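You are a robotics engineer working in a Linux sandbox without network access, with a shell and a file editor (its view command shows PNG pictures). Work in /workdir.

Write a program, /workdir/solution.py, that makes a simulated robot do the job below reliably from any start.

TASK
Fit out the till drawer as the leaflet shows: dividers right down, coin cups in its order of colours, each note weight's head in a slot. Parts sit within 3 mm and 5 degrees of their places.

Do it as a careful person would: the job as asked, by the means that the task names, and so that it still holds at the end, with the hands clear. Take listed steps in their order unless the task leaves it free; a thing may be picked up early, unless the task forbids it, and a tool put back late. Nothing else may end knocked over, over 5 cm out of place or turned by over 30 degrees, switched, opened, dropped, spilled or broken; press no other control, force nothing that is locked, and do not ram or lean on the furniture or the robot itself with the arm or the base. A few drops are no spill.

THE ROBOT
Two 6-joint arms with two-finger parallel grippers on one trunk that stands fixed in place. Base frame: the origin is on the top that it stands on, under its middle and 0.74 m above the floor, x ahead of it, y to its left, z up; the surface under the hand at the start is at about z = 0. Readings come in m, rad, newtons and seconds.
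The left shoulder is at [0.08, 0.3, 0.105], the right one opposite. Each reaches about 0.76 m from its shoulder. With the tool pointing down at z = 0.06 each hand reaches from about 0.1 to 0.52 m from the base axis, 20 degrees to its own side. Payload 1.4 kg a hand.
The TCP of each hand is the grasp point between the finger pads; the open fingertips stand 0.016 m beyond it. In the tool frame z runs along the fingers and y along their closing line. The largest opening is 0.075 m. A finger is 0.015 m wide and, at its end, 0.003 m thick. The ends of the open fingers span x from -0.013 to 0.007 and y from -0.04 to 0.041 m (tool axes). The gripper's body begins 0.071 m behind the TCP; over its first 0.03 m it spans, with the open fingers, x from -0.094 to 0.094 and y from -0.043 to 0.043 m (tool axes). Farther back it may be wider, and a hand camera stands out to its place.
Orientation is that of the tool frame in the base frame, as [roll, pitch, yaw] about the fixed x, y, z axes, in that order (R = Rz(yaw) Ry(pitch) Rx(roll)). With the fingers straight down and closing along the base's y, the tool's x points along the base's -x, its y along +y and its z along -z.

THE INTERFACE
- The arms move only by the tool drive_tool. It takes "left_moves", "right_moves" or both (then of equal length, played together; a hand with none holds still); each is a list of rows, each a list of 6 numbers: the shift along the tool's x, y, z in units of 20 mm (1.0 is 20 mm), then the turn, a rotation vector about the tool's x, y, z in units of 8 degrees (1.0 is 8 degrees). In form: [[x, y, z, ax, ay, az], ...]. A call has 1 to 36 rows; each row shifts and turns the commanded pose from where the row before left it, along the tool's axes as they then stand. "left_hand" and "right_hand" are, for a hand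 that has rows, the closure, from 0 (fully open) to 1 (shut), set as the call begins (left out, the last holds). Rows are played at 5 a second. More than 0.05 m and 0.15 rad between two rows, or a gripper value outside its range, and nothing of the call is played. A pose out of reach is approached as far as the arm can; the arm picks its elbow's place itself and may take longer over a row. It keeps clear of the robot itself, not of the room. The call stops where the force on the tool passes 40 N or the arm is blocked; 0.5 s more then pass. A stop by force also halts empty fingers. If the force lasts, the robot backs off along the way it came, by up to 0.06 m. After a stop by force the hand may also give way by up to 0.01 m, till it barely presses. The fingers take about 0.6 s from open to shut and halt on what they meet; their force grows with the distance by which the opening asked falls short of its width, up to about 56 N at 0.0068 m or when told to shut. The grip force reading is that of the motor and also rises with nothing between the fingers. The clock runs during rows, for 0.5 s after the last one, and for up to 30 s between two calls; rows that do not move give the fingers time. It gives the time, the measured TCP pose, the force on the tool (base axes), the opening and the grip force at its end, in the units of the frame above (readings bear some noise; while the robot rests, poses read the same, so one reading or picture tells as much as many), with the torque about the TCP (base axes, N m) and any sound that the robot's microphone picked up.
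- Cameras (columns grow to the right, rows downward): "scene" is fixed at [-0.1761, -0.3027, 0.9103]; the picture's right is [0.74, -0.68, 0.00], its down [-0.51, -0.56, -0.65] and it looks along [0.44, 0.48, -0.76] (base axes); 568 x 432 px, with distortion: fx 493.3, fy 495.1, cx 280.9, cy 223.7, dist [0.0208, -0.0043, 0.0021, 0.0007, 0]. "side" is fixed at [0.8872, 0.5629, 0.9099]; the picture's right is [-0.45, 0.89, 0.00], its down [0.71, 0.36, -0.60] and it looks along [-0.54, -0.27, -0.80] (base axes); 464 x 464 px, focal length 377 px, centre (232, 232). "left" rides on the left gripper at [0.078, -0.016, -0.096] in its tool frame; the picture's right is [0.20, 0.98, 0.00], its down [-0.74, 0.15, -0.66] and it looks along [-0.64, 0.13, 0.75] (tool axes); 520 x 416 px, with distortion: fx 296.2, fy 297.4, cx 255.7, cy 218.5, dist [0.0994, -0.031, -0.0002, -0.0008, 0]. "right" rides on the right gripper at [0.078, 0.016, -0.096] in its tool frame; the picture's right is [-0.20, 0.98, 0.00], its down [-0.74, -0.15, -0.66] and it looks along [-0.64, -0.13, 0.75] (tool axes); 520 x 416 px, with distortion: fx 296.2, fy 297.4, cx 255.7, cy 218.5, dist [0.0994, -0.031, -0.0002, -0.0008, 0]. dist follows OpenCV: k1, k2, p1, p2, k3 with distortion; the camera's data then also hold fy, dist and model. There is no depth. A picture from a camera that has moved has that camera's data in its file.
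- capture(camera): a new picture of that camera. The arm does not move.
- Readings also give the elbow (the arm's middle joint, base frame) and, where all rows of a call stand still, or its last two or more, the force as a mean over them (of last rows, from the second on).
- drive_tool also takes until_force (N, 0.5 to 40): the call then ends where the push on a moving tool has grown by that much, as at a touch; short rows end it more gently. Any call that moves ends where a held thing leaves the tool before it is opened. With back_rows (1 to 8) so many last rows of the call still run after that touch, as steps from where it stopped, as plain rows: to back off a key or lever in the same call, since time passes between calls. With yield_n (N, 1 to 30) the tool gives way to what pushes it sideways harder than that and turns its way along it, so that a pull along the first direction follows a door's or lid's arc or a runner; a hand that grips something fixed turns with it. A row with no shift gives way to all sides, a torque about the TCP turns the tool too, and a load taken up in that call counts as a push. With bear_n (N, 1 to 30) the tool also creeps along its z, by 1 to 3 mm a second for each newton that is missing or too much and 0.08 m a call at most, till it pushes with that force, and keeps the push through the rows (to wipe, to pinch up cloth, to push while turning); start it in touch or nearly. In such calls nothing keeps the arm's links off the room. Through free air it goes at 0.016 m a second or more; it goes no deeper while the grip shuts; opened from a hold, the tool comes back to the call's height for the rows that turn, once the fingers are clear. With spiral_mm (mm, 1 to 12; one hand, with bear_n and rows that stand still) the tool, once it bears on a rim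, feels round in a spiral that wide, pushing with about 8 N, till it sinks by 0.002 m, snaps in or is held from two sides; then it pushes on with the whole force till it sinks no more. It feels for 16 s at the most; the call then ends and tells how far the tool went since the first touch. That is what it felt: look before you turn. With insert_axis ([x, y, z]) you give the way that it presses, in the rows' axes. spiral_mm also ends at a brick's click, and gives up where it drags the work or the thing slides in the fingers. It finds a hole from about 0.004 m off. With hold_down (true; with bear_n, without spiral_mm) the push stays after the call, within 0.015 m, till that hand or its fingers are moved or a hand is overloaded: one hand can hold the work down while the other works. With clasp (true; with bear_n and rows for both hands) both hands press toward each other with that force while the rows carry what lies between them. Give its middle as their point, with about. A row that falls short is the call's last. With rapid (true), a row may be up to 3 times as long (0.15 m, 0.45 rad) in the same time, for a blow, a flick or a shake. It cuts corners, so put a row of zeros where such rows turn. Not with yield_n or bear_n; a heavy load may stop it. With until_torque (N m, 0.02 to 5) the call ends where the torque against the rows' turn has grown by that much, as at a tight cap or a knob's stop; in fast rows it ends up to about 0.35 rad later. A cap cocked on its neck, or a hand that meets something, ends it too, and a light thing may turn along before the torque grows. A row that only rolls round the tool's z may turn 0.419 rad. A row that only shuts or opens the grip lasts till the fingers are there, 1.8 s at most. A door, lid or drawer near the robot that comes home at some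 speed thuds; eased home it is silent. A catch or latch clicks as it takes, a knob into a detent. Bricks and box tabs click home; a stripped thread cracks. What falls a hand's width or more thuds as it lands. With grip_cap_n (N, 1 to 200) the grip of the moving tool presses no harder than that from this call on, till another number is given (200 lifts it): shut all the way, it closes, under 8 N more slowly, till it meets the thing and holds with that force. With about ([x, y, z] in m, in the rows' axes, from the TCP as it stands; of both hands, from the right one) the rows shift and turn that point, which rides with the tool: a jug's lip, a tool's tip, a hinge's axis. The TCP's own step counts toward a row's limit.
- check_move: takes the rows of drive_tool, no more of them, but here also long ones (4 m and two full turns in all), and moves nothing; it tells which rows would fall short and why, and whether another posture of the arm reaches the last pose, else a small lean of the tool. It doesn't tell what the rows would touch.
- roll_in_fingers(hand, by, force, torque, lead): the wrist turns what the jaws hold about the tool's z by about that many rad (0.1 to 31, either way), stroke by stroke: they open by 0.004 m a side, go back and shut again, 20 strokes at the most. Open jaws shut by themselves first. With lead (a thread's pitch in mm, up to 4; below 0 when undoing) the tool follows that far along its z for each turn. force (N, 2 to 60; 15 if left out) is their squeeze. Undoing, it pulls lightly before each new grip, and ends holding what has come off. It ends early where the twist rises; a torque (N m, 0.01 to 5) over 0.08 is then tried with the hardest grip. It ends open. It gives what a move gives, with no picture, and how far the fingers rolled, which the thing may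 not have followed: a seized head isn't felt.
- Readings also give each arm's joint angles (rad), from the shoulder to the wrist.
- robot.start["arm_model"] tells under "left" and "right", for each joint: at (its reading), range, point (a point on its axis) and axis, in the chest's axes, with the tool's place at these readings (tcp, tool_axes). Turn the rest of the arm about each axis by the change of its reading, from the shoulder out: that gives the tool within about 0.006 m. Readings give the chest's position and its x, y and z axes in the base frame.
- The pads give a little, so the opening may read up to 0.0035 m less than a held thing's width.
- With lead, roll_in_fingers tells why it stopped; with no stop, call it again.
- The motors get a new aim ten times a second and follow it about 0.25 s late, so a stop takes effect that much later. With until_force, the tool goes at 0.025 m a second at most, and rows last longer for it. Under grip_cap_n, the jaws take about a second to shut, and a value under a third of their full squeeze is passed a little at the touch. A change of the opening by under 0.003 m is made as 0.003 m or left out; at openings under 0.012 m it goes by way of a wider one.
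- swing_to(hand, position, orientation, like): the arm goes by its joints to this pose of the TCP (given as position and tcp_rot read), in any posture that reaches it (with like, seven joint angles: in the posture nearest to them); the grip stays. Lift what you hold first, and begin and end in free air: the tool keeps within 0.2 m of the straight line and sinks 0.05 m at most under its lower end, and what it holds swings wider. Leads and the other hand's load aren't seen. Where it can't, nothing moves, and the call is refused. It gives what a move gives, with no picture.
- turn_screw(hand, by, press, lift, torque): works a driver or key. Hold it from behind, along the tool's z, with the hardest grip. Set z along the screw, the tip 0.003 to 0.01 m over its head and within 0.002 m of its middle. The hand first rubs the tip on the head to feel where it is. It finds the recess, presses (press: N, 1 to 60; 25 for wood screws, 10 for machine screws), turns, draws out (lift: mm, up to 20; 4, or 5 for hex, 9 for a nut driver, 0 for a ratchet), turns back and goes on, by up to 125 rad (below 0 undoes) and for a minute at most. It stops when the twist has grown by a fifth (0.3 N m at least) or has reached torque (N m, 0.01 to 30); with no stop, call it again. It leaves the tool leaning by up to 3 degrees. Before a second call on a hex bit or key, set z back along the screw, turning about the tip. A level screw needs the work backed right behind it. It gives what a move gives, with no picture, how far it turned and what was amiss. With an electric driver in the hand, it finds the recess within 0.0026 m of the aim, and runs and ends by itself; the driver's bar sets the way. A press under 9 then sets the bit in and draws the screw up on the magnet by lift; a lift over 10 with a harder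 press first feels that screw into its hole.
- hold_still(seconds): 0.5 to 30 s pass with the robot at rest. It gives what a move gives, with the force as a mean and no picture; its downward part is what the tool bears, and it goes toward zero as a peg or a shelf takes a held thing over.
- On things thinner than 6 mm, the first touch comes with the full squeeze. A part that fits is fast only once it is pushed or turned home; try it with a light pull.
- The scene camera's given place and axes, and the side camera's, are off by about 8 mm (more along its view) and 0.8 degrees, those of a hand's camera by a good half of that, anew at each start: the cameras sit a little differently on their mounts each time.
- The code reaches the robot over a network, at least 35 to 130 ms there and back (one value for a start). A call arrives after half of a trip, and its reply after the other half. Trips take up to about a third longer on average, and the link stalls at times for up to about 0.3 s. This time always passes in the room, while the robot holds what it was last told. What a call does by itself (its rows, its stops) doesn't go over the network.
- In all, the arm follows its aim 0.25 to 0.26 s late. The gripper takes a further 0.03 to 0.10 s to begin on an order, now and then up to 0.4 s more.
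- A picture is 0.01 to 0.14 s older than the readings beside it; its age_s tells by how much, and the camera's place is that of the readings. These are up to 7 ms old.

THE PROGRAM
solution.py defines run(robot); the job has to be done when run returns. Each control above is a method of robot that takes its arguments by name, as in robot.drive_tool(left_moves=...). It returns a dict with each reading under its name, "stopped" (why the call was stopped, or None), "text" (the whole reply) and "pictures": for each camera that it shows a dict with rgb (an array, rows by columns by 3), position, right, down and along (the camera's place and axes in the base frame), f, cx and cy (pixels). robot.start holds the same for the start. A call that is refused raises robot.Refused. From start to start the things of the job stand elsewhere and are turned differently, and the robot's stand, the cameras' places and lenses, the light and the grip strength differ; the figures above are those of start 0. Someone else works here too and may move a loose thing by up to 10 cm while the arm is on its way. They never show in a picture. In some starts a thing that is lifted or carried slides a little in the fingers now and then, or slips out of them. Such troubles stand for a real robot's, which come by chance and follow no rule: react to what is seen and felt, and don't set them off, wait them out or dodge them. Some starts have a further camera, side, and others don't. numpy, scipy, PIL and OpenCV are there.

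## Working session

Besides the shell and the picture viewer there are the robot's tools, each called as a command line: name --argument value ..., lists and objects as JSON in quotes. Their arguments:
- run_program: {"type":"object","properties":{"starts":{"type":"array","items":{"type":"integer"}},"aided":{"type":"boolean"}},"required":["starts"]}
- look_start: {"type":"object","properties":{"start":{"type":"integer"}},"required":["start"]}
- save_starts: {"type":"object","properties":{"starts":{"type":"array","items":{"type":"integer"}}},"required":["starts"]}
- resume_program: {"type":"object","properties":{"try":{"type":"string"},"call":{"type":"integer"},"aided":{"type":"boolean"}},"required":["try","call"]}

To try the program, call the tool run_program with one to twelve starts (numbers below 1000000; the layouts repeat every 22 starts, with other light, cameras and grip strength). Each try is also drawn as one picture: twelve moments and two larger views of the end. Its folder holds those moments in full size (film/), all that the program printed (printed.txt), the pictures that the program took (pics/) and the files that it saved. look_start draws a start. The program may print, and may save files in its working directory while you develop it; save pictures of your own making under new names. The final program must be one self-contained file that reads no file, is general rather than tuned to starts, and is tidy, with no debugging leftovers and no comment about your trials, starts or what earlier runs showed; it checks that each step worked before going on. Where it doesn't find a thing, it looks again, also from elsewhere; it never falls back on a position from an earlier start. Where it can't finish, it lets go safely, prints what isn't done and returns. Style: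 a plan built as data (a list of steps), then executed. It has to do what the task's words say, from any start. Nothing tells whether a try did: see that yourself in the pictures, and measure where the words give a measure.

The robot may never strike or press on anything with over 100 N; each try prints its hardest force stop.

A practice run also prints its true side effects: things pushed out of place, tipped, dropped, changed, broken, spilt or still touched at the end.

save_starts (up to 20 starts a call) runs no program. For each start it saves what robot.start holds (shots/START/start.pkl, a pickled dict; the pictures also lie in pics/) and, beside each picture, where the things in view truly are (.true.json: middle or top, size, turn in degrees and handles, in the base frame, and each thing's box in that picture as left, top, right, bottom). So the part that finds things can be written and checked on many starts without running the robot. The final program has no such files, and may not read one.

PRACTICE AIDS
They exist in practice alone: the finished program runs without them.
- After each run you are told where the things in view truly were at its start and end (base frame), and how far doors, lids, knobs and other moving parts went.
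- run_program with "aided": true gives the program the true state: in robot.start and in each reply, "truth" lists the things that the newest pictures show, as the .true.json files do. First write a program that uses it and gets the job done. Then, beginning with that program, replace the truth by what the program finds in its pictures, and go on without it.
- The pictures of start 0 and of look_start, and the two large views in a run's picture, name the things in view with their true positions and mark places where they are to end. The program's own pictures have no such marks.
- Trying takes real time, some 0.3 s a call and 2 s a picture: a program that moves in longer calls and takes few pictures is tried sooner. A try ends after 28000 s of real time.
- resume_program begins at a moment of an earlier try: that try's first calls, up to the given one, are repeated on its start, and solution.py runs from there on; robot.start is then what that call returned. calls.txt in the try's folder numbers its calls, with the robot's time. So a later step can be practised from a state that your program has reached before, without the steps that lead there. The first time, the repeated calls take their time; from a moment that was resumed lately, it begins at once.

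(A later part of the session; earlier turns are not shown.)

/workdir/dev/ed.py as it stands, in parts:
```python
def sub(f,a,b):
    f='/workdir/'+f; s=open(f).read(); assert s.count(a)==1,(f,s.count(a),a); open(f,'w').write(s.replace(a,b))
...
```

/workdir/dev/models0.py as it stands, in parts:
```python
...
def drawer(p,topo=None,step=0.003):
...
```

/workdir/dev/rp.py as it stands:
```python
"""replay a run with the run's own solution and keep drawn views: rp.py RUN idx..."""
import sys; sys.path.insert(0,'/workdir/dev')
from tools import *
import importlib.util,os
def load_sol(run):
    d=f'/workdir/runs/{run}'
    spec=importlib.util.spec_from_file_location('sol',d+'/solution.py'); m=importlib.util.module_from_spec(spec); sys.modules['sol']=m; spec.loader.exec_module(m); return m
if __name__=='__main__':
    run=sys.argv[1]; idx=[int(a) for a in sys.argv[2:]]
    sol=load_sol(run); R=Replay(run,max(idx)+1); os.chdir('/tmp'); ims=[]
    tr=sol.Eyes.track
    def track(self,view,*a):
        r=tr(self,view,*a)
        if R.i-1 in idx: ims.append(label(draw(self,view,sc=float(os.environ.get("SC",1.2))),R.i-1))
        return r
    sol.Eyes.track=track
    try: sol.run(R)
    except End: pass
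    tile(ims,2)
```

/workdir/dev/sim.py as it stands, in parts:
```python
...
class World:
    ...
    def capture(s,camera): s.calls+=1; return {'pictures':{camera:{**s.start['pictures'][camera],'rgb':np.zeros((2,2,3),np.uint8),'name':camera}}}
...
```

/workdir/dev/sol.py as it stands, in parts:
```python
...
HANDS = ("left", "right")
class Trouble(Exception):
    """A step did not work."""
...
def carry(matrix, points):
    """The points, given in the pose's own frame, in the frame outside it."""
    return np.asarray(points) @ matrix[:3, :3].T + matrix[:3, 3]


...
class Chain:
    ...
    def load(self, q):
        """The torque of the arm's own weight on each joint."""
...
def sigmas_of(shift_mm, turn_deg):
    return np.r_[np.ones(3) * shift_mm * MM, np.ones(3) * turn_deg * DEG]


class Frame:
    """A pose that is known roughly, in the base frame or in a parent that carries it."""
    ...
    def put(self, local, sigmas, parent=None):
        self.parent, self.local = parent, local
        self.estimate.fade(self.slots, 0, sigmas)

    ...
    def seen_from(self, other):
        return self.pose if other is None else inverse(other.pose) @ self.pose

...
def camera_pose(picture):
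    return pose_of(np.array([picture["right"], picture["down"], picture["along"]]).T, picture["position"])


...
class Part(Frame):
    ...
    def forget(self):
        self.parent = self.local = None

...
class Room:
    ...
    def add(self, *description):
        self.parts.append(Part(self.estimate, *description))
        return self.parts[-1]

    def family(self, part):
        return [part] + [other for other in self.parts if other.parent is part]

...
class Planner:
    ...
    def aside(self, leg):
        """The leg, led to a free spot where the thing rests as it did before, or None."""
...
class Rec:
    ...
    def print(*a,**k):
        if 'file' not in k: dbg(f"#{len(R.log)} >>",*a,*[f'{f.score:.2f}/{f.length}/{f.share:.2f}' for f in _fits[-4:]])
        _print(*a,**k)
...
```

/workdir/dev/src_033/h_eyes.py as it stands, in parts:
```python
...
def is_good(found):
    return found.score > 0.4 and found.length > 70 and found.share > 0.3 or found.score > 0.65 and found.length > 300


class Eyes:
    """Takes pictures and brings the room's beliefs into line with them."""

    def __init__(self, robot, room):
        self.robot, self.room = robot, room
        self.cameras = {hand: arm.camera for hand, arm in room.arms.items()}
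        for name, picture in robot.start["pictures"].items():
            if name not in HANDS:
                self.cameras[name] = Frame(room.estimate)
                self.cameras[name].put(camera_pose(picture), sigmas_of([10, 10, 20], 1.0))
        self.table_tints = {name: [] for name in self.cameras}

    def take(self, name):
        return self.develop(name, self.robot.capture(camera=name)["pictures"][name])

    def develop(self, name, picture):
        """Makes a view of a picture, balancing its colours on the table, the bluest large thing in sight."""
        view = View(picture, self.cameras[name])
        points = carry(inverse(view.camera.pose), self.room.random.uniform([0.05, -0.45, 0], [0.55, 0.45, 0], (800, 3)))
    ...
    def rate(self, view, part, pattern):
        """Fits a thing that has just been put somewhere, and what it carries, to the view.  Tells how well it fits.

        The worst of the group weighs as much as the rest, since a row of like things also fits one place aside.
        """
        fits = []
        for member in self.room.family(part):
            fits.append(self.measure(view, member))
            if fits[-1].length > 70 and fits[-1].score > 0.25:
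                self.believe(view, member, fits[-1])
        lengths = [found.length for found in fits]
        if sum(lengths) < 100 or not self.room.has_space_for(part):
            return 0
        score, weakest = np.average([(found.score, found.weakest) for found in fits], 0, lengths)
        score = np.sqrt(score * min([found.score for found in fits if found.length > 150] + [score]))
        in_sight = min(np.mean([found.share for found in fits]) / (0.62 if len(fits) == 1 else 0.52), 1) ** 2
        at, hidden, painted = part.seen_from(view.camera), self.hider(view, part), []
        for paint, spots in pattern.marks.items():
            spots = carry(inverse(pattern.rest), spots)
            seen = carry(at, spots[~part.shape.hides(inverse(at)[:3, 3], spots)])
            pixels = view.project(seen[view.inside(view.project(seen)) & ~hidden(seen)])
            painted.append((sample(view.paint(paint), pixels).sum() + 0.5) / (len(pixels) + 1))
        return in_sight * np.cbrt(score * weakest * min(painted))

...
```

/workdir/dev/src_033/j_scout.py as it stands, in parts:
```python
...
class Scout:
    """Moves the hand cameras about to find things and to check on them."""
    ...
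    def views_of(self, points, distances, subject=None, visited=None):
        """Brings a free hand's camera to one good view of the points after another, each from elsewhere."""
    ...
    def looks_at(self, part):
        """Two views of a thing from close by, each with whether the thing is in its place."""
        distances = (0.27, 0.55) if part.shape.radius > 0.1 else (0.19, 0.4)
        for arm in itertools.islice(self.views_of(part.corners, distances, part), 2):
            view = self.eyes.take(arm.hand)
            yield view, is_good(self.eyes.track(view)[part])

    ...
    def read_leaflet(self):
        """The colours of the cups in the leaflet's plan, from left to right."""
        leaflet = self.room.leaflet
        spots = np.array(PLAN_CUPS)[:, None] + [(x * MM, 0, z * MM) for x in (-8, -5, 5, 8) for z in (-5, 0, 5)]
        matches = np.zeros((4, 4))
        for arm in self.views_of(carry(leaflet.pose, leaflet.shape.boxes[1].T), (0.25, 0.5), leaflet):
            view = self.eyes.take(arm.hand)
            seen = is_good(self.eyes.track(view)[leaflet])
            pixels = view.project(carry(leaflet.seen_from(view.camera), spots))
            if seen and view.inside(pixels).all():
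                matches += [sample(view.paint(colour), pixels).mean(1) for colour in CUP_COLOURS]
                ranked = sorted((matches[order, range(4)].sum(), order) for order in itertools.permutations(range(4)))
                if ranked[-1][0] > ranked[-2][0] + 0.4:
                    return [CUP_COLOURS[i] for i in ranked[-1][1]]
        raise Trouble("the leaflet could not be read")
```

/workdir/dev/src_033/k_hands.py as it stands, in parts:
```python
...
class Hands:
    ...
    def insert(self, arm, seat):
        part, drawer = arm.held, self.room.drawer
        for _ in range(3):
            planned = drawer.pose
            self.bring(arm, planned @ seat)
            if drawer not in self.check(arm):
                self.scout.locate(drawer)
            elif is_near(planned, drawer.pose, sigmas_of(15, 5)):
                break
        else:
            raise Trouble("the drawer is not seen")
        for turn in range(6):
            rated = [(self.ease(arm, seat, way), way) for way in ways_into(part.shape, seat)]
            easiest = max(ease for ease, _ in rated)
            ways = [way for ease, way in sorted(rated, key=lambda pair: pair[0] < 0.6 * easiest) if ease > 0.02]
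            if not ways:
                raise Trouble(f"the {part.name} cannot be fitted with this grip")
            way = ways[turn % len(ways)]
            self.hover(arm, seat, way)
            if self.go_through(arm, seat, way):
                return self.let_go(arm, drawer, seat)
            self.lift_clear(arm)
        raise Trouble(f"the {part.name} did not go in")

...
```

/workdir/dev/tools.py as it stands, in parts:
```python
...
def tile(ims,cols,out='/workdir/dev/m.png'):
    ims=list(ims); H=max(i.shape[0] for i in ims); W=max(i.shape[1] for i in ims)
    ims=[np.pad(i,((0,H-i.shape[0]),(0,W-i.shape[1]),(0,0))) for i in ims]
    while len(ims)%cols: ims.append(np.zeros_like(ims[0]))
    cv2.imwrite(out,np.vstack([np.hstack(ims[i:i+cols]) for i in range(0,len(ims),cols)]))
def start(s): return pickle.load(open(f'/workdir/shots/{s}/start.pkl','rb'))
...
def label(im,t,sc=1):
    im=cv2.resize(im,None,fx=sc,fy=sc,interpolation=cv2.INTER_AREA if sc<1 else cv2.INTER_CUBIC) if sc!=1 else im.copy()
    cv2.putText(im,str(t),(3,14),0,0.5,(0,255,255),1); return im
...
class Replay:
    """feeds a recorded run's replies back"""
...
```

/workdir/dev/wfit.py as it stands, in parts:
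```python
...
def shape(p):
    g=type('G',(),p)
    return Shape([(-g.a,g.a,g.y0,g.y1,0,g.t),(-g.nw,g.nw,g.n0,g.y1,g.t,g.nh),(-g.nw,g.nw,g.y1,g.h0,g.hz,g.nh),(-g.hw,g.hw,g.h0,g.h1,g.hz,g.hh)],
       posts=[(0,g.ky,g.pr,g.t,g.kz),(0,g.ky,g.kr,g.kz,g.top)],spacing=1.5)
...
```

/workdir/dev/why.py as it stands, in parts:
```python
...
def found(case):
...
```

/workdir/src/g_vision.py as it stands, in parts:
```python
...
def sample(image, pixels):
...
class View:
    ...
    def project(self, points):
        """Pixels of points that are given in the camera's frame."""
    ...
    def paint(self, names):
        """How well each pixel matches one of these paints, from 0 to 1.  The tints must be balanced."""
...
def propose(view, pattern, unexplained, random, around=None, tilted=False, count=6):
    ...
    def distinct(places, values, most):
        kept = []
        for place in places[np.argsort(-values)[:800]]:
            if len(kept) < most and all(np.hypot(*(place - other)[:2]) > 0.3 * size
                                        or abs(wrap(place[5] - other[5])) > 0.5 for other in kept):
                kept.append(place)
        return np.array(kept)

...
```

```bash
cd /workdir && cat > dev/endsa.py <<'EOF'
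import pickle,glob,numpy as np
rows=[r for f in sorted(glob.glob('/workdir/dev/data/ends_*.pkl')) for r in pickle.load(open(f,'rb'))]
for name in ('drawer','rack','leaflet','cup','weight'):
    rs=[r for r in rows if name in r[2] and r[1]<50 and r[3]>0.3]
    good=lambda r: np.hypot(*r[4][:2])<(30 if name!='rack' else 25) and abs(r[4][5])<10
    T=[r for r in rs if good(r)]; F=[r for r in rs if not good(r)]
    print(name,'true',len(T),'q',np.round(np.percentile([r[3] for r in T],[10,50,90]),2),'ends',np.round(np.percentile([r[5][0][4] for r in T],[2,10,25,50,90]),2),'ends/score',np.round(np.percentile([r[5][0][4]/r[5][0][2] for r in T if r[3]>.5],[2,10,25,50,90]),2))
    for r in sorted(F,key=lambda r:-r[3])[:9 if name=='drawer' else 5]: print('   F',r[0][4:],r[1],r[2][:6],f'q{r[3]:.2f}',np.round(r[4][[0,1,5]]),np.round(r[5][0],2).tolist(),[round(float(f[2]),2) for f in r[5][1:]])
    for r in sorted([r for r in T if r[3]>.5],key=lambda r:r[5][0][4])[:4]: print('   T',r[0][4:],r[1],r[2][:6],f'q{r[3]:.2f}',np.round(r[4][[0,1,5]]),np.round(r[5][0],2).tolist())
EOF
python dev/endsa.py
```

```text
drawer true 46 q [0.42 0.66 0.84] ends [0.57 0.71 0.77 0.82 0.92] ends/score [0.81 0.91 0.96 1.01 1.13]
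   F start115 6 drawer q0.65 [89. -1. -2.] [2190.0, 0.63, 0.65, 0.44, 0.43] []
   F start116 9 drawer q0.64 [-92.   7.   1.] [2022.0, 0.65, 0.62, 0.5, 0.0] []
   F start115 9 drawer q0.61 [-81.   1.  -1.] [1992.0, 0.63, 0.64, 0.47, 0.0] []
   F start101 9 drawer q0.59 [89. -4. -1.] [1905.0, 0.57, 0.77, 0.46, 0.31] []
   F start103 32 drawer q0.58 [91.  0. -0.] [2127.0, 0.72, 0.62, 0.32, 0.16] []
   F start101 12 drawer q0.58 [-79.  -1.  -0.] [2064.0, 0.64, 0.55, 0.38, 0.01] []
   F start115 6 drawer q0.54 [-37.   3.  -1.] [2430.0, 0.77, 0.57, 0.3, 0.19] []
   F start107 9 drawer q0.52 [-81.   1.  -0.] [2355.0, 0.76, 0.57, 0.31, 0.13] []
   F start111 12 drawer q0.52 [83.  1.  0.] [1746.0, 0.53, 0.69, 0.55, 0.0] []
   T start106 6 drawer q0.80 [ 1.  2. -3.] [2247.0, 0.7, 0.77, 0.7, 0.57]
   T start111 9 drawer q0.62 [-1.  0. -0.] [1797.0, 0.58, 0.68, 0.57, 0.57]
   T start105 9 drawer q0.63 [-6.  3.  1.] [1770.0, 0.58, 0.69, 0.6, 0.6]
   T start100 9 drawer q0.65 [ 7. -2. -0.] [1845.0, 0.59, 0.67, 0.62, 0.61]
rack true 39 q [0.42 0.7  0.76] ends [0.38 0.57 0.76 0.85 0.92] ends/score [0.5  0.77 0.89 0.95 1.08]
   F start116 18 rack q0.67 [ -10.   -5. -177.] [909.0, 0.5, 0.93, 0.87, 0.82] [0.6, 0.72, 0.8, 0.82]
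   F start116 18 rack q0.67 [ -10.   -5. -177.] [867.0, 0.48, 0.93, 0.86, 0.82] [0.6, 0.72, 0.8, 0.82]
   F start110 18 rack q0.62 [  -4.  -11. -179.] [801.0, 0.53, 0.95, 0.82, 0.88] [0.57, 0.81, 0.85, 0.7]
   F start101 18 rack q0.62 [  5.   2. 179.] [1140.0, 0.65, 0.88, 0.84, 0.86] [0.61, 0.84, 0.92, 0.81]
   F start110 18 rack q0.62 [  -2.   -7. -179.] [756.0, 0.5, 0.95, 0.82, 0.88] [0.57, 0.81, 0.84, 0.69]
   T start116 15 rack q0.75 [-10.  -6.   3.] [606.0, 0.37, 0.88, 0.81, 0.28]
   T start104 18 rack q0.76 [ 2.  5. -1.] [876.0, 0.53, 0.82, 0.77, 0.51]
   T start107 15 rack q0.54 [ 4. 14. -0.] [756.0, 0.41, 0.57, 0.02, 0.58]
   T start115 15 rack q0.75 [ 2.  1. -1.] [909.0, 0.6, 0.84, 0.78, 0.6]
leaflet true 21 q [0.33 0.45 0.63] ends [0.28 0.67 0.71 0.77 0.84] ends/score [0.93 0.95 0.99 1.03 1.06]
   F start105 9 leafle q0.43 [ -11.   -1. -155.] [678.0, 0.59, 0.53, 0.42, 0.75] []
   F start106 6 leafle q0.34 [252. -64.  94.] [978.0, 0.61, 0.42, 0.27, 0.21] []
   F start104 12 leafle q0.33 [-158.   -0.   -0.] [828.0, 0.54, 0.46, 0.29, 0.0] []
   F start115 9 leafle q0.31 [-157.   -1.   -1.] [804.0, 0.6, 0.39, 0.18, 0.0] []
   F start110 9 leafle q0.31 [   1.    4. -155.] [714.0, 0.57, 0.42, 0.25, 0.27] []
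   T start106 9 leafle q0.63 [ 7.  3. -1.] [762.0, 0.57, 0.7, 0.64, 0.67]
   T start104 9 leafle q0.54 [ 1. -1. -1.] [720.0, 0.55, 0.69, 0.57, 0.71]
   T start109 9 leafle q0.53 [-7. -0.  0.] [714.0, 0.54, 0.69, 0.6, 0.72]
   T start108 12 leafle q0.51 [ 5.  1. -0.] [780.0, 0.51, 0.78, 0.68, 0.72]
cup true 229 q [0.47 0.78 0.85] ends [0.   0.48 0.55 0.67 0.88] ends/score [0.56 0.68 0.79 0.9  1.03]
   F start107 35 red cu q0.67 [41. -1. -0.] [402.0, 0.73, 0.64, 0.53, 0.02] []
   F start115 29 yellow q0.62 [14.  3. 89.] [399.0, 0.61, 0.58, 0.49, 0.83] []
   F start106 32 blue c q0.62 [ 3.  0. 90.] [507.0, 0.79, 0.55, 0.45, 0.0] []
   F start111 6 red cu q0.62 [-47.  53.  86.] [591.0, 1.0, 0.53, 0.49, 0.63] []
   F start111 6 red cu q0.62 [ 43. -54.  87.] [591.0, 1.0, 0.51, 0.47, 0.6] []
   T start108 6 white  q0.55 [27.  3.  0.] [462.0, 0.75, 0.54, 0.38, 0.0]
   T start110 6 red cu q0.64 [-27.  11.   4.] [555.0, 0.79, 0.58, 0.47, 0.3]
   T start109 6 red cu q0.71 [  6. -11.   2.] [477.0, 0.67, 0.67, 0.56, 0.37]
   T start109 6 red cu q0.71 [ 4. -6.  2.] [474.0, 0.67, 0.68, 0.56, 0.38]
weight true 86 q [0.6  0.7  0.73] ends [0.36 0.54 0.56 0.61 0.71] ends/score [0.53 0.79 0.84 0.89 1.01]
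   F start115 35 note w q0.58 [  -1.   -1. -180.] [321.0, 1.0, 0.6, 0.35, 0.25] []
   F start115 29 note w q0.58 [  0.  -6. 179.] [177.0, 0.68, 0.62, 0.33, 0.56] []
   F start102 29 note w q0.58 [ -1. -23. 179.] [198.0, 0.75, 0.6, 0.34, 0.27] []
   F start103 38 note w q0.57 [   0.  -13. -180.] [321.0, 1.0, 0.51, 0.4, 0.18] []
   F start100 32 note w q0.57 [ -2.  -9. 180.] [336.0, 1.0, 0.58, 0.34, 0.32] []
   T start103 35 note w q0.71 [-11.  -0.  -1.] [309.0, 1.0, 0.65, 0.57, 0.28]
   T start103 35 note w q0.71 [-14.  -1.  -2.] [309.0, 1.0, 0.65, 0.57, 0.31]
   T start104 6 note w q0.67 [ 4.  3. -0.] [294.0, 0.95, 0.66, 0.47, 0.38]
   T start116 35 note w q0.61 [-4.  3.  0.] [312.0, 1.0, 0.56, 0.43, 0.44]
```

```bash
cd /workdir && cat > /tmp/q.py <<'EOF'
import pickle,glob,numpy as np
rows=[r for f in sorted(glob.glob('/workdir/dev/data/ends_*.pkl')) for r in pickle.load(open(f,'rb'))]
rs=[r for r in rows if r[2]=='rack' and r[3]>0.5]; seen=set()
for r in sorted(rs,key=lambda r:(r[0],r[1],-r[3])):
    g='T' if np.hypot(*r[4][:2])<25 and abs(r[4][5])<10 else 'F'
    if (r[0],r[1],g) in seen: continue
    seen.add((r[0],r[1],g)); print(g,r[0][9:],r[1],f'q{r[3]:.2f}',np.round(r[4][[0,1,5]]),' '.join(f'{f[2]:.2f}/{f[4]:.2f}' for f in r[5]))
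EOF
python /tmp/q.py
```

```text
T 100 18 q0.75 [ 7.  4. -1.] 0.95/0.85 0.86/0.88 0.83/0.92 0.84/0.91 0.94/0.92
F 100 18 q0.56 [  7.   4. 179.] 0.94/0.84 0.47/0.00 0.80/0.90 0.81/0.93 0.75/0.58
T 100 21 q0.74 [ 6.  4. -1.] 0.90/0.76 0.90/0.93 0.88/0.88 0.86/0.87 0.74/0.83
F 100 21 q0.55 [  6.   3. 179.] 0.91/0.76 0.48/0.00 0.84/0.76 0.87/0.85 0.82/0.71
T 100 50 q0.52 [ 2. -2. -0.] 0.60/0.51 0.55/0.50 0.58/0.58 0.50/0.44 0.58/0.59
T 100 51 q0.58 [ 2. -3. -0.] 0.71/0.86 0.55/0.19 0.50/0.32 0.54/0.48 0.52/0.53
T 101 15 q0.70 [ 4.  2. -1.] 0.92/0.85 0.85/0.87 0.92/0.92 0.87/0.93 0.94/0.90
F 101 15 q0.55 [  4.   2. 179.] 0.93/0.84 0.49/0.00 0.83/0.92 0.87/0.89 0.75/0.58
T 101 18 q0.73 [ 4.  2. -1.] 0.88/0.86 0.87/0.00 0.92/0.65 0.84/0.85 0.80/0.51
F 101 18 q0.62 [  5.   2. 179.] 0.88/0.86 0.61/0.00 0.84/0.90 0.92/0.78 0.81/0.69
T 101 50 q0.61 [ 2.  1. -0.] 0.81/0.84 0.73/0.55 0.81/0.63 0.62/0.59 0.53/0.51
F 101 50 q0.55 [  2.   2. 180.] 0.91/0.82 0.33/0.00 0.65/0.59 0.82/0.67 0.69/0.49
T 101 51 q0.59 [ 2.  0. -0.] 0.52/0.01 0.67/0.70 0.60/0.67 0.55/0.65 0.56/0.70
T 102 18 q0.74 [-3. -3. -1.] 0.88/0.84 0.86/0.00 0.92/0.94 0.86/0.88 0.83/0.65
F 102 18 q0.60 [ -4.  -3. 179.] 0.87/0.84 0.67/0.00 0.86/0.90 0.90/0.94 0.82/0.75
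T 102 50 q0.69 [-3. -2. -1.] 0.84/0.75 0.69/0.67 0.78/0.59 0.72/0.66 0.81/0.66
F 102 50 q0.58 [ -2.  -2. 179.] 0.89/0.76 0.43/0.00 0.70/0.69 0.78/0.62 0.62/0.51
T 102 51 q0.65 [-2. -3. -1.] 0.77/0.60 0.74/0.64 0.81/0.71 0.65/0.75 0.60/0.59
F 102 51 q0.52 [ -2.  -1. 179.] 0.82/0.58 0.32/0.00 0.61/0.67 0.79/0.65 0.61/0.48
T 103 9 q0.66 [ 4.  7. -1.] 0.71/0.84 0.92/0.85 0.83/0.77 0.76/0.76 0.82/0.74
T 103 12 q0.77 [ 7.  1. -1.] 0.94/0.94 0.87/0.81 0.72/0.63 0.76/0.89 0.89/0.90
F 103 12 q0.59 [  7.   1. 179.] 0.94/0.93 0.46/0.00 0.75/0.83 0.72/0.55 0.79/0.65
T 103 15 q0.58 [ 7. -1. -1.] 0.90/0.80 0.78/0.79 0.85/0.86 0.68/0.99 0.00/0.00
T 103 51 q0.59 [12.  2. -1.] 0.85/0.93 0.58/0.66 0.57/0.60 0.58/0.58 0.54/0.62
T 104 18 q0.76 [ 2.  5. -1.] 0.82/0.51 0.89/0.87 0.91/0.96 0.90/0.95 0.93/0.89
F 104 18 q0.61 [  2.   5. 179.] 0.83/0.51 0.66/0.00 0.89/0.92 0.91/0.93 0.78/0.59
T 104 21 q0.54 [ 1.  4. -1.] 0.91/0.93 0.90/0.91 0.91/0.88 0.70/0.86 0.75/0.51
T 104 50 q0.65 [ 2.  6. -0.] 0.64/0.57 0.65/0.67 0.73/0.81 0.69/0.77 0.64/0.72
T 105 15 q0.63 [-4.  2.  1.] 0.92/0.91 0.71/0.82 0.80/0.86 0.81/0.91 0.72/0.91
F 105 15 q0.53 [  -4.    2. -179.] 0.95/0.91 0.42/0.00 0.77/0.84 0.76/0.80 0.55/0.48
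T 105 18 q0.70 [-2.  3.  0.] 0.89/0.91 0.86/0.89 0.75/0.79 0.75/0.78 0.84/0.75
F 105 18 q0.59 [  -2.    3. -180.] 0.90/0.91 0.62/0.00 0.73/0.79 0.74/0.80 0.71/0.49
T 105 50 q0.68 [-2.  6.  0.] 0.67/0.58 0.70/0.68 0.71/0.71 0.66/0.64 0.67/0.64
T 105 51 q0.72 [-2.  4.  0.] 0.69/0.71 0.73/0.80 0.78/0.76 0.75/0.78 0.78/0.72
F 105 51 q0.53 [ -2.   4. 180.] 0.82/0.72 0.37/0.00 0.74/0.73 0.76/0.77 0.54/0.41
T 106 18 q0.70 [ 1.  5. -0.] 0.88/0.79 0.87/0.00 0.93/0.96 0.87/0.89 0.76/0.44
F 106 18 q0.59 [  1.   5. 180.] 0.85/0.78 0.63/0.00 0.87/0.88 0.91/0.96 0.80/0.67
T 106 21 q0.60 [ 1.  6. -0.] 0.80/0.95 0.91/0.86 0.90/0.90 0.70/0.72 0.80/0.90
F 106 21 q0.53 [  -0.    4. -180.] 0.83/0.94 0.61/0.00 0.78/0.74 0.93/0.92 0.89/0.78
T 106 50 q0.62 [ 2.  4. -1.] 0.84/0.86 0.75/0.73 0.70/0.79 0.61/0.73 0.58/0.74
F 106 50 q0.54 [  2.   3. 179.] 0.84/0.84 0.37/0.00 0.65/0.67 0.75/0.81 0.72/0.56
T 106 51 q0.72 [ 1.  2. -1.] 0.73/0.60 0.83/0.89 0.88/0.77 0.76/0.79 0.90/0.76
F 106 51 q0.56 [  1.   1. 179.] 0.76/0.58 0.47/0.00 0.78/0.81 0.87/0.71 0.69/0.52
T 107 15 q0.75 [ 3.  3. -0.] 0.81/0.62 0.89/0.86 0.89/0.94 0.85/0.91 0.91/0.89
F 107 15 q0.62 [  3.   3. 180.] 0.84/0.59 0.58/0.00 0.83/0.87 0.89/0.88 0.81/0.60
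T 107 50 q0.61 [ 4.  4. -0.] 0.56/0.67 0.67/0.62 0.74/0.74 0.72/0.77 0.74/0.71
F 107 50 q0.51 [  4.   3. 180.] 0.78/0.66 0.35/0.00 0.71/0.72 0.75/0.68 0.59/0.59
T 107 51 q0.64 [4. 1. 0.] 0.63/0.65 0.70/0.68 0.64/0.62 0.62/0.63 0.64/0.67
T 108 18 q0.76 [5. 3. 0.] 0.96/0.87 0.86/0.87 0.85/0.92 0.86/0.91 0.95/0.93
F 108 18 q0.58 [   4.    2. -180.] 0.94/0.84 0.47/0.00 0.84/0.92 0.84/0.92 0.76/0.57
T 108 21 q0.57 [4. 3. 0.] 0.80/0.69 0.92/0.94 0.91/0.92 0.92/0.92 0.91/0.90
F 108 21 q0.53 [   5.    3. -180.] 0.90/0.72 0.66/0.00 0.90/0.84 0.90/0.88 0.81/0.67
T 108 51 q0.57 [0. 1. 0.] 0.75/0.84 0.61/0.60 0.68/0.56 0.47/0.45 0.62/0.30
F 108 51 q0.53 [   1.    0. -180.] 0.90/0.87 0.43/0.04 0.53/0.50 0.72/0.65 0.60/0.43
T 109 15 q0.70 [-6. -1.  0.] 0.91/0.91 0.82/0.83 0.91/0.91 0.80/0.88 0.92/0.92
F 109 15 q0.53 [  -6.   -1. -180.] 0.90/0.91 0.56/0.00 0.77/0.86 0.89/0.88 0.70/0.53
T 109 18 q0.70 [-6. -1.  0.] 0.84/0.80 0.87/0.89 0.90/0.77 0.89/0.77 0.89/0.75
F 109 18 q0.55 [  -6.   -1. -180.] 0.85/0.80 0.56/0.00 0.89/0.78 0.88/0.78 0.77/0.49
T 109 50 q0.68 [-5. -1. -0.] 0.90/0.93 0.79/0.72 0.52/0.50 0.72/0.58 0.82/0.70
F 109 50 q0.54 [ -5.  -1. 180.] 0.86/0.92 0.44/0.00 0.72/0.74 0.57/0.63 0.78/0.58
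T 109 51 q0.58 [-3. -3.  0.] 0.59/0.24 0.68/0.68 0.62/0.57 0.61/0.62 0.62/0.63
T 110 18 q0.78 [-2. -7.  0.] 0.95/0.89 0.85/0.85 0.87/0.89 0.82/0.85 0.93/0.94
F 110 18 q0.62 [  -4.  -11. -179.] 0.95/0.88 0.57/0.00 0.81/0.90 0.85/0.86 0.70/0.54
T 110 50 q0.67 [ 0. -1. -0.] 0.85/0.89 0.75/0.65 0.65/0.67 0.64/0.52 0.75/0.66
F 110 50 q0.57 [  0.  -0. 180.] 0.84/0.88 0.47/0.01 0.66/0.62 0.68/0.66 0.77/0.56
T 110 51 q0.65 [-0. -0. -0.] 0.68/0.15 0.74/0.70 0.81/0.71 0.70/0.74 0.70/0.67
T 111 15 q0.67 [-3.  0.  0.] 0.88/0.87 0.75/0.82 0.73/0.90 0.68/0.85 0.89/0.88
F 111 15 q0.54 [  -3.   -1. -180.] 0.90/0.87 0.52/0.00 0.65/0.84 0.70/0.81 0.63/0.47
T 111 18 q0.68 [-4. -1.  0.] 0.88/0.90 0.82/0.87 0.87/0.78 0.72/0.75 0.89/0.79
F 111 18 q0.59 [  -4.   -2. -180.] 0.89/0.90 0.66/0.00 0.72/0.76 0.85/0.80 0.65/0.42
T 111 50 q0.62 [ 0.  2. -0.] 0.80/0.65 0.63/0.61 0.66/0.54 0.59/0.58 0.69/0.54
F 111 50 q0.54 [  1.   2. 180.] 0.88/0.64 0.38/0.00 0.59/0.61 0.70/0.71 0.54/0.43
T 115 15 q0.75 [ 2.  1. -1.] 0.84/0.60 0.91/0.86 0.89/0.85 0.78/0.85 0.69/0.72
F 115 15 q0.59 [  2.   1. 179.] 0.84/0.64 0.47/0.00 0.77/0.83 0.87/0.85 0.73/0.54
T 115 18 q0.76 [ 2. -1. -1.] 0.92/0.96 0.90/0.89 0.73/0.71 0.69/0.89 0.92/0.93
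F 115 18 q0.61 [  4.  -1. 179.] 0.87/0.97 0.54/0.00 0.67/0.88 0.72/0.74 0.83/0.73
F 115 50 q0.64 [ 65. -45.   1.] 0.78/0.88 0.62/0.63 0.60/0.51 0.61/0.54 0.72/0.53
T 115 51 q0.59 [-9. -5.  1.] 0.81/0.71 0.64/0.64 0.61/0.57 0.57/0.63 0.56/0.56
T 116 15 q0.75 [-10.  -6.   3.] 0.88/0.28 0.89/0.89 0.91/0.89 0.89/0.87 0.84/0.78
F 116 15 q0.61 [  -9.   -6. -177.] 0.89/0.29 0.50/0.00 0.88/0.81 0.89/0.86 0.77/0.63
T 116 18 q0.75 [-9. -5.  3.] 0.92/0.79 0.88/0.86 0.78/0.75 0.75/0.86 0.94/0.94
F 116 18 q0.67 [ -10.   -5. -177.] 0.93/0.82 0.60/0.00 0.72/0.83 0.80/0.80 0.82/0.68
F 116 50 q0.60 [-87.   9.   2.] 0.58/0.59 0.69/0.74 0.69/0.59 0.66/0.61 0.64/0.67
F 116 51 q0.61 [-76.  14.   1.] 0.83/0.82 0.72/0.65 0.71/0.57 0.50/0.51 0.58/0.22
```

```bash
cd /workdir && export OMP_NUM_THREADS=1 OPENBLAS_NUM_THREADS=1; cat > /tmp/e4.py <<'EOF'
import sys; sys.path.insert(0,'/workdir/dev')
from ed import *
sub('src/h_eyes.py','''        The worst of the group weighs as much as the rest, since a row of like things also fits one place aside.
''','''        Its worst member and the ends weigh most, since a row of like things or grooves also fits one place aside.
''')
sub('src/h_eyes.py','''        at, hidden, painted = part''','''        ends = np.clip(min(found.ends / (0.8 * found.score + 1e-9) for found in fits), 0.6, 1)
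        at, hidden, painted = part''')
sub('src/h_eyes.py','return in_sight * np.cbrt','return in_sight * ends * np.cbrt')
sub('src/h_eyes.py','''

class Eyes:''','''

def is_whole(found):
    return is_good(found) and found.ends > 0.45 * found.score


class Eyes:''')
sub('src/h_eyes.py','''        self.cameras = {hand: arm.camera for hand, arm in room.arms.items()}
        for name, picture in robot.start["pictures"].items():
            if name not in HANDS:
                self.cameras[name] = Frame(room.estimate)
                self.cameras[name].put(camera_pose(picture), sigmas_of([10, 10, 20], 1.0))
''','''        self.cameras = {name: room.arms[name].camera if name in HANDS else Frame(room.estimate)
                        for name in robot.start["pictures"]}
''')
sub('src/h_eyes.py','''        return self.develop(name, self.robot.capture(camera=name)["pictures"][name])

    def develop(self, name, picture):
        """Makes a view of a picture, balancing its colours on the table, the bluest large thing in sight."""
''','''        """Takes a picture and balances its colours on the table, the bluest large thing in sight."""
        picture = self.robot.capture(camera=name)["pictures"][name]
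        if name not in HANDS:
            self.cameras[name].put(camera_pose(picture), sigmas_of([10, 10, 20], 1.0))
''')
sub('src/g_vision.py','> 0.3 * size','> min(0.3 * size, 0.03)')
sub('src/j_scout.py','''        for arm in itertools.islice(self.views_of(part.corners, distances, part), 2):
            view = self.eyes.take(arm.hand)
            yield view, is_good(self.eyes.track(view)[part])''','''        corners = np.vstack([member.corners for member in self.room.family(part)])
        for arm in itertools.islice(self.views_of(corners, distances, part), 2):
            view = self.eyes.take(arm.hand)
            yield view, is_whole(self.eyes.track(view)[part])''')
sub('src/j_scout.py','''            seen = is_good(self.eyes.track(view)[leaflet])''','''            seen = is_whole(self.eyes.track(view)[leaflet])''')
sub('src/j_scout.py','''        for arm in self.views_of(carry(leaflet.pose, leaflet.shape.boxes[1].T), (0.25, 0.5), leaflet):
''','''        plan = carry(leaflet.pose, leaflet.shape.boxes[1].T)
        for arm in itertools.islice(self.views_of(plan, (0.25, 0.5), leaflet), 5):
''')
sub('src/j_scout.py','''        raise Trouble("the leaflet could not be read")''','''        leaflet.forget()
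        self.room.surveyed = False
        raise Trouble("the leaflet could not be read")''')
sub('src/k_hands.py','''        raise Trouble(f"the {part.name} did not go in")''','''        drawer.doubted = True
        raise Trouble(f"the {part.name} did not go in")''')
EOF
cat > dev/leaf.py <<'EOF'
"""leaf.py RUN...: the leaflet reading of the run's own solution"""
import sys; sys.path.insert(0,'/workdir/dev')
from rp import *
os.chdir('/tmp')
for run in sys.argv[1:]:
    sol=load_sol(run); R=Replay(run,90); sol.Rec.save=lambda s:None; rl=sol.Scout.read_leaflet
    def read(s):
        tr=s.eyes.track
        def track(v,*a):
            r=tr(v,*a); L=s.room.leaflet; f=r[L]
            spots=np.array(sol.PLAN_CUPS)[:,None]+[(x*1e-3,0,z*1e-3) for x in (-8,-5,5,8) for z in (-5,0,5)]
            px=v.project(sol.carry(L.seen_from(v.camera),spots)); m=np.array([sol.sample(v.paint(c),px).mean(1) for c in sol.CUP_COLOURS])
            print(run,R.i,f'{f.score:.2f}',np.round(np.diag(m),2),'off',np.round((m-np.diag(np.diag(m))).max(0),2),flush=True); return r
        s.eyes.track=track; print('  ',rl(s)); raise End
    sol.Scout.read_leaflet=read
    try: sol.run(R)
    except End: pass
EOF
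(timeout 400 python dev/leaf.py 031_start10{0,1,2,3,4} > /tmp/a.txt 2>&1 & timeout 400 python dev/leaf.py 031_start10{6,7,9} 031_start11{0,1} > /tmp/b.txt 2>&1; wait); cat /tmp/a.txt /tmp/b.txt; grep -n "develop" dev/*.py src/*.py | head
```

```text
031_start100 58 0.67 [0.99 0.98 0.97 0.63] off [0.   0.   0.   0.04]
   ['red', 'yellow', 'blue', 'white']
031_start101 58 0.72 [1.   1.   1.   0.99] off [0.   0.   0.   0.02]
   ['red', 'yellow', 'blue', 'white']
031_start102 55 0.73 [1.   0.99 1.   0.99] off [0.   0.   0.   0.03]
   ['red', 'yellow', 'blue', 'white']
031_start103 55 0.73 [1.   0.96 0.99 0.99] off [0.   0.   0.   0.03]
   ['red', 'yellow', 'blue', 'white']
031_start104 55 0.76 [1.   0.97 0.99 0.93] off [0.   0.   0.   0.03]
   ['red', 'yellow', 'blue', 'white']
031_start106 55 0.66 [1.   0.96 1.   0.31] off [0.   0.   0.   0.04]
   ['red', 'yellow', 'blue', 'white']
031_start107 55 0.78 [1.   0.98 1.   1.  ] off [0.   0.   0.   0.03]
   ['red', 'yellow', 'blue', 'white']
031_start109 70 0.65 [1.   0.94 0.78 0.79] off [0.   0.   0.01 0.03]
   ['red', 'yellow', 'blue', 'white']
031_start110 55 0.76 [1.   0.98 1.   0.98] off [0.   0.   0.   0.03]
   ['red', 'yellow', 'blue', 'white']
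dev/det.py:9:        for c,pic in r['pictures'].items(): yield i,c,eyes.develop(c,pic)
dev/detv.py:12:    v=eyes.develop(r[2],log[r[1]]['reply']['pictures'][r[2]]); p=[p for p in room.parts if p.name==r[3]][0]; p.put(r[8],sigmas_of(1,1))
dev/good_023.py:1211:        return self.develop(name, self.robot.capture(camera=name)["pictures"][name])
dev/good_023.py:1213:    def develop(self, name, picture):
dev/sim.py:77:sol.Eyes.develop=lambda s,name,pic:V(pic,s.cameras[name])
dev/sol.py:1351:        return self.develop(name, self.robot.capture(camera=name)["pictures"][name])
dev/sol.py:1353:    def develop(self, name, picture):
src/h_eyes.py:28:        return self.develop(name, self.robot.capture(camera=name)["pictures"][name])
src/h_eyes.py:30:    def develop(self, name, picture):
```

```bash
cd /workdir && sed -n '132,175p' runs/033_start12/dbg.txt | cut -c1-200; echo; grep -n "FAULT drop note" runs/033_start19/dbg.txt; awk '/FAULT drop note/{f=1} f' runs/033_start19/dbg.txt | cut -c1-200 | head -50
```

```text
#613 >> the note weights: the note weight is not where it was; trying again 0.24/765/0.96 0.20/633/0.74 0.22/633/0.74 0.23/627/0.73
#613 locate note weight -> #638 [456.1 161.5 16.7][-76.3 -69.9 -71.8]
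#638 PICK note weight left cost 20.7 final False spot [0.0 0.0 28.0] lean -16 t=1524
#644 >> the note weights: the note weight is not where it was; trying again 0.29/774/0.95 0.26/648/0.73 0.26/651/0.73 0.27/651/0.73
#644 locate note weight -> #662 [455.8 159.8 19.7][-89.5 -80.9 -62.1]
#662 PICK note weight left cost 20.9 final False spot [0.0 -45.0 2.5] lean -8 t=1590
#668 >> the note weights: the note weight is not where it was; trying again 0.38/462/0.74 0.25/432/0.64 0.27/441/0.66 0.39/360/0.58
#668 locate note weight -> #698 [456.9 161.4 15.8][-74.3 -68.0 -74.0]
#698 PICK note weight left cost 18.9 final False spot [0.0 0.0 28.0] lean -16 t=1697
#704 >> the note weights: the note weight is not where it was; trying again 0.43/276/0.29 0.44/279/0.29 0.44/276/0.29 0.33/48/0.05
#704 locate note weight -> #719 [455.8 160.8 16.8][-72.5 -65.2 -74.3]
#719 PICK note weight left cost 13.0 final False spot [0.0 0.0 34.0] lean -16 t=1756
#725 >> the note weights: the note weight is not where it was; trying again 0.23/771/0.99 0.20/618/0.71 0.22/609/0.71 0.21/603/0.70
#725 locate note weight -> #750 [455.5 161.8 17.5][-74.8 -69.0 -73.4]
#750 PICK note weight left cost 18.0 final False spot [0.0 0.0 28.0] lean -16 t=1847
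#756 >> the note weights: the note weight is not where it was; trying again 0.26/780/0.96 0.21/693/0.78 0.24/687/0.77 0.25/690/0.78
#756 locate note weight -> #771 [455.5 162.0 17.4][-72.8 -67.0 -75.1]
#771 PICK note weight left cost 15.0 final False spot [0.0 0.0 28.0] lean -24 t=1911
#777 >> the note weights: the note weight is not where it was; trying again 0.24/798/0.93 0.22/594/0.66 0.25/591/0.67 0.25/591/0.67
#777 locate note weight -> #789 [456.3 162.9 15.0][-71.8 -62.0 -74.1]
#789 PICK note weight left cost 22.2 final False spot [0.0 0.0 28.0] lean -24 t=1955
#795 >> the note weights: the note weight is not where it was; trying again 0.21/828/0.96 0.18/693/0.78 0.20/687/0.78 0.20/690/0.78
#795 locate note weight -> #810 [455.8 159.8 18.5][-85.5 -78.9 -65.7]
#810 PICK note weight left cost 27.9 final False spot [0.0 -35.0 2.5] lean -16 t=2007
#816 >> the note weights: the note weight is not where it was; trying again 0.44/588/0.88 0.25/498/0.73 0.26/510/0.75 0.31/492/0.73
#816 locate note weight -> #834 [455.7 161.5 16.3][-75.4 -68.2 -72.9]
#834 PICK note weight left cost 19.5 final False spot [0.0 0.0 34.0] lean -16 t=2069
#840 >> the note weights: the note weight is not where it was; trying again 0.28/735/0.95 0.25/567/0.66 0.26/561/0.65 0.27/564/0.66
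#840 locate note weight -> #852 [455.7 161.6 17.2][-74.9 -69.7 -73.3]
#852 PICK note weight left cost 26.4 final False spot [0.0 0.0 34.0] lean -8 t=2123
#858 >> the note weights: the note weight is not where it was; trying again 0.27/747/0.97 0.21/537/0.62 0.24/540/0.63 0.25/534/0.62
#858 >> Not done: the note weights (too many tries failed). 0.27/747/0.97 0.21/537/0.62 0.24/540/0.63 0.25/534/0.62

138:#620 FAULT drop note weight row 13/21 [205.3 5.9 97.7][0.4 -2.3 150.7]
#620 FAULT drop note weight row 13/21 [205.3 5.9 97.7][0.4 -2.3 150.7]
#620 >> the note weights: the note weight slipped out of the right hand; trying again 0.00/0/0.00 0.63/597/0.75 0.53/765/0.90 0.51/780/0.93
#620 locate note weight #1194 >> Not done: the note weights (the note weight was not found). 0.30/411/1.00 0.30/426/1.00 0.21/414/1.00 0.32/384/1.00
```

```bash
cd /workdir && export OMP_NUM_THREADS=1 OPENBLAS_NUM_THREADS=1; python - <<'EOF'
import sys; sys.path.insert(0,'/workdir/dev')
from tools import *
ims=[]
for run,idx in (('033_start12',(640,643,700)),('033_start19',(622,625,628))):
    st,log=pickle.load(open(f'/workdir/runs/{run}/log.pkl','rb'))
    for i in idx:
        j=next(j for j in range(i,i+5) if log[j]['call']=='capture')
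        for p in log[j]['reply']['pictures'].values(): ims.append(label(cv2.imdecode(p['rgb'],1)[:,:,::-1].copy(),j))
    del log
tile(ims,3)
EOF
(UPTO=650 nohup python dev/freeze.py 033_start12 > /tmp/fa.txt 2>&1 &); (UPTO=625 nohup python dev/freeze.py 033_start19 > /tmp/fb.txt 2>&1 &)
```

```text
(no output)
```

View /workdir/dev/m.png

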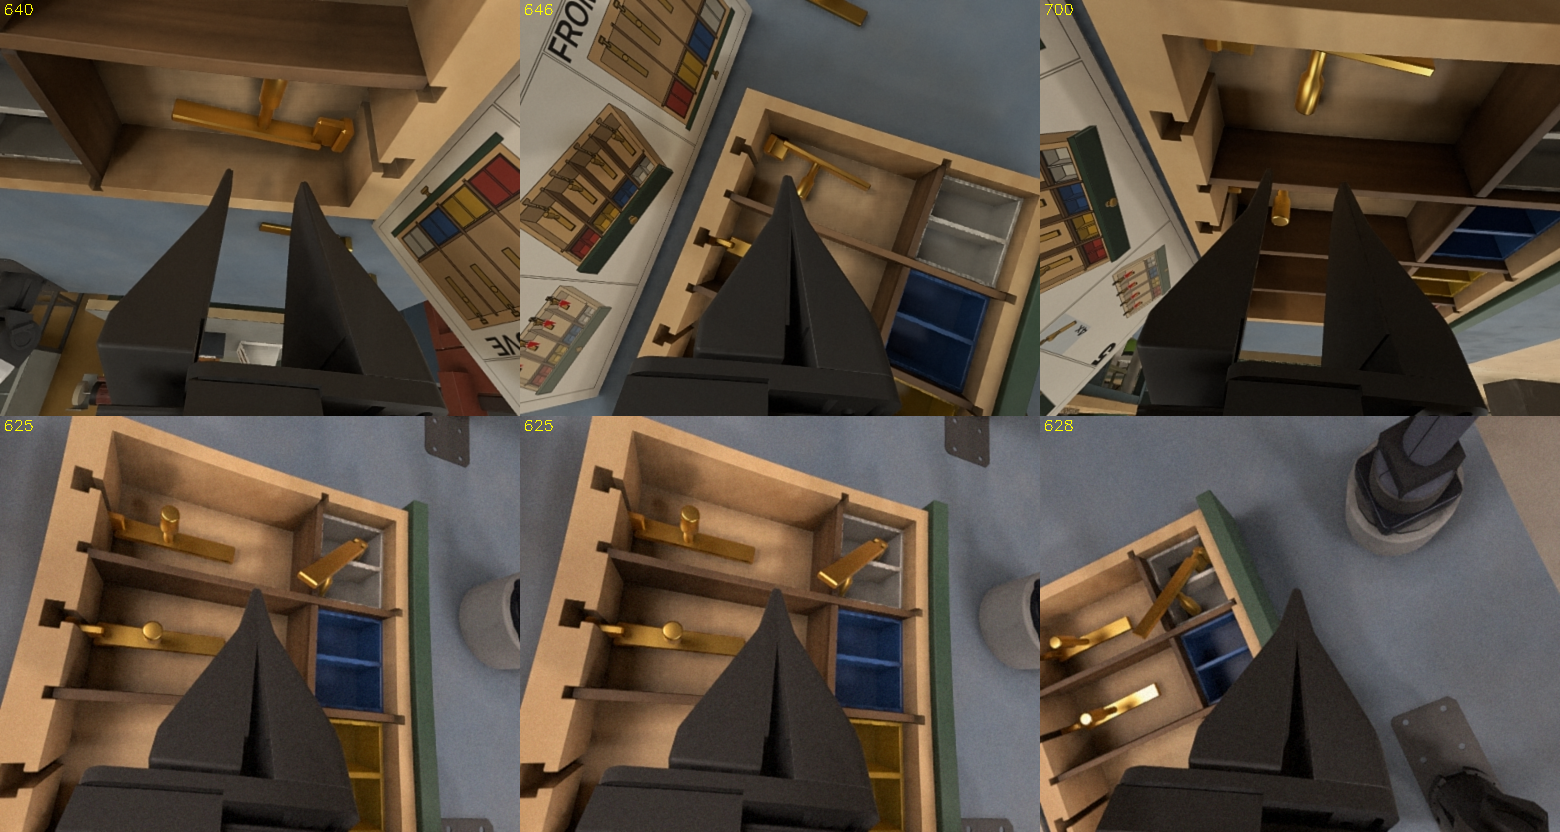

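```bash
cd /workdir && export OMP_NUM_THREADS=1 OPENBLAS_NUM_THREADS=1; python /tmp/e4.py; cat > /tmp/e5.py <<'EOF'
import sys; sys.path.insert(0,'/workdir/dev')
from ed import *
sub('src/j_scout.py','''                if ranked[-1][0] > ranked[-2][0] + 0.4:''','''                if ranked[-1][0] > max(ranked[-2][0] + 0.6, 2.5):''')
EOF
python /tmp/e5.py; sed -n 70,90p dev/sim.py; ./build.sh dev/rec.py dev/inst.py; sleep 200; cat /tmp/fa.txt /tmp/fb.txt
```

```text
                    elif o.by is None:
                        d=(o.shape.distance(carry(inverse(o.T),B))-BALL_RADII[:-2])
                        if d[-len(ARM_BALLS):].min()<-.003 or d.min()<-.008: s.hit+=1; dbg(f'   HIT {h} {d.min()*1e3:.0f} ball {d.argmin()} r={o.shape.radius:.2f}')
        s.t+=.5; return s.reply()
class V(View):
    def __init__(s,pic,camera):
        s.camera=camera; s.name=pic['name']; s.size=np.array(W.start['pictures'][s.name]['rgb'].shape[1::-1]); s.focal=np.array([pic['f']]*2); s.centre=np.array([pic['cx'],pic['cy']]); s.lens=np.zeros(5)
sol.Eyes.develop=lambda s,name,pic:V(pic,s.cameras[name])
def cands(part): return [o for o in W.objs if o.shape is part.shape and o.paint in (None,part.paint)]
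def measure(s,view,part):
    g=part.seen_from(view.camera); C=inverse(W.camera(view.name)); S=part.spread(view.camera)+np.diag(sigmas_of(1,.5)**2)
    L=outline(view,part.shape,g,s.hider(view,part))
    if len(L.points)<8: return Fit(g)
    for o in cands(part):
        d=to_twist(inverse(g)@C@o.T)
        if d@np.linalg.solve(S,d)<40:
            rows=np.einsum('ni,nij->nj',L.normals,view.slopes(g,L.points)[1]); I=rows.T@rows*3
            return Fit(g@from_twist(np.linalg.solve(I+np.linalg.inv(part.spread(view.camera)+1e-12*np.eye(6)),I@d)),I,.7,3*len(L.points),L.share,.6)
    return Fit(g,np.zeros((6,6)),.2,3*len(L.points),L.share,.1)
def search(s,view,part,enough,*a):
    kept=s.room.estimate.save(); part.forget(); blank=s.room.estimate.save()
the short dividers: the short divider slipped out of the left hand; trying again
case 033_start12 108 short divider
the short dividers: the short divider is not where it was; trying again
the coin cups: the red cup slipped out of the left hand; trying again
case 033_start12 395 red cup
the note weights: the note weight slipped out of the left hand; trying again
case 033_start12 580 note weight
the note weights: the note weight is not where it was; trying again
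case 033_start12 613 note weight
the short dividers: the short divider slipped out of the left hand; trying again
case 033_start19 117 short divider
the coin cups: the yellow cup is not where it was; trying again
the coin cups: the yellow cup slipped out of the left hand; trying again
case 033_start19 397 yellow cup
```

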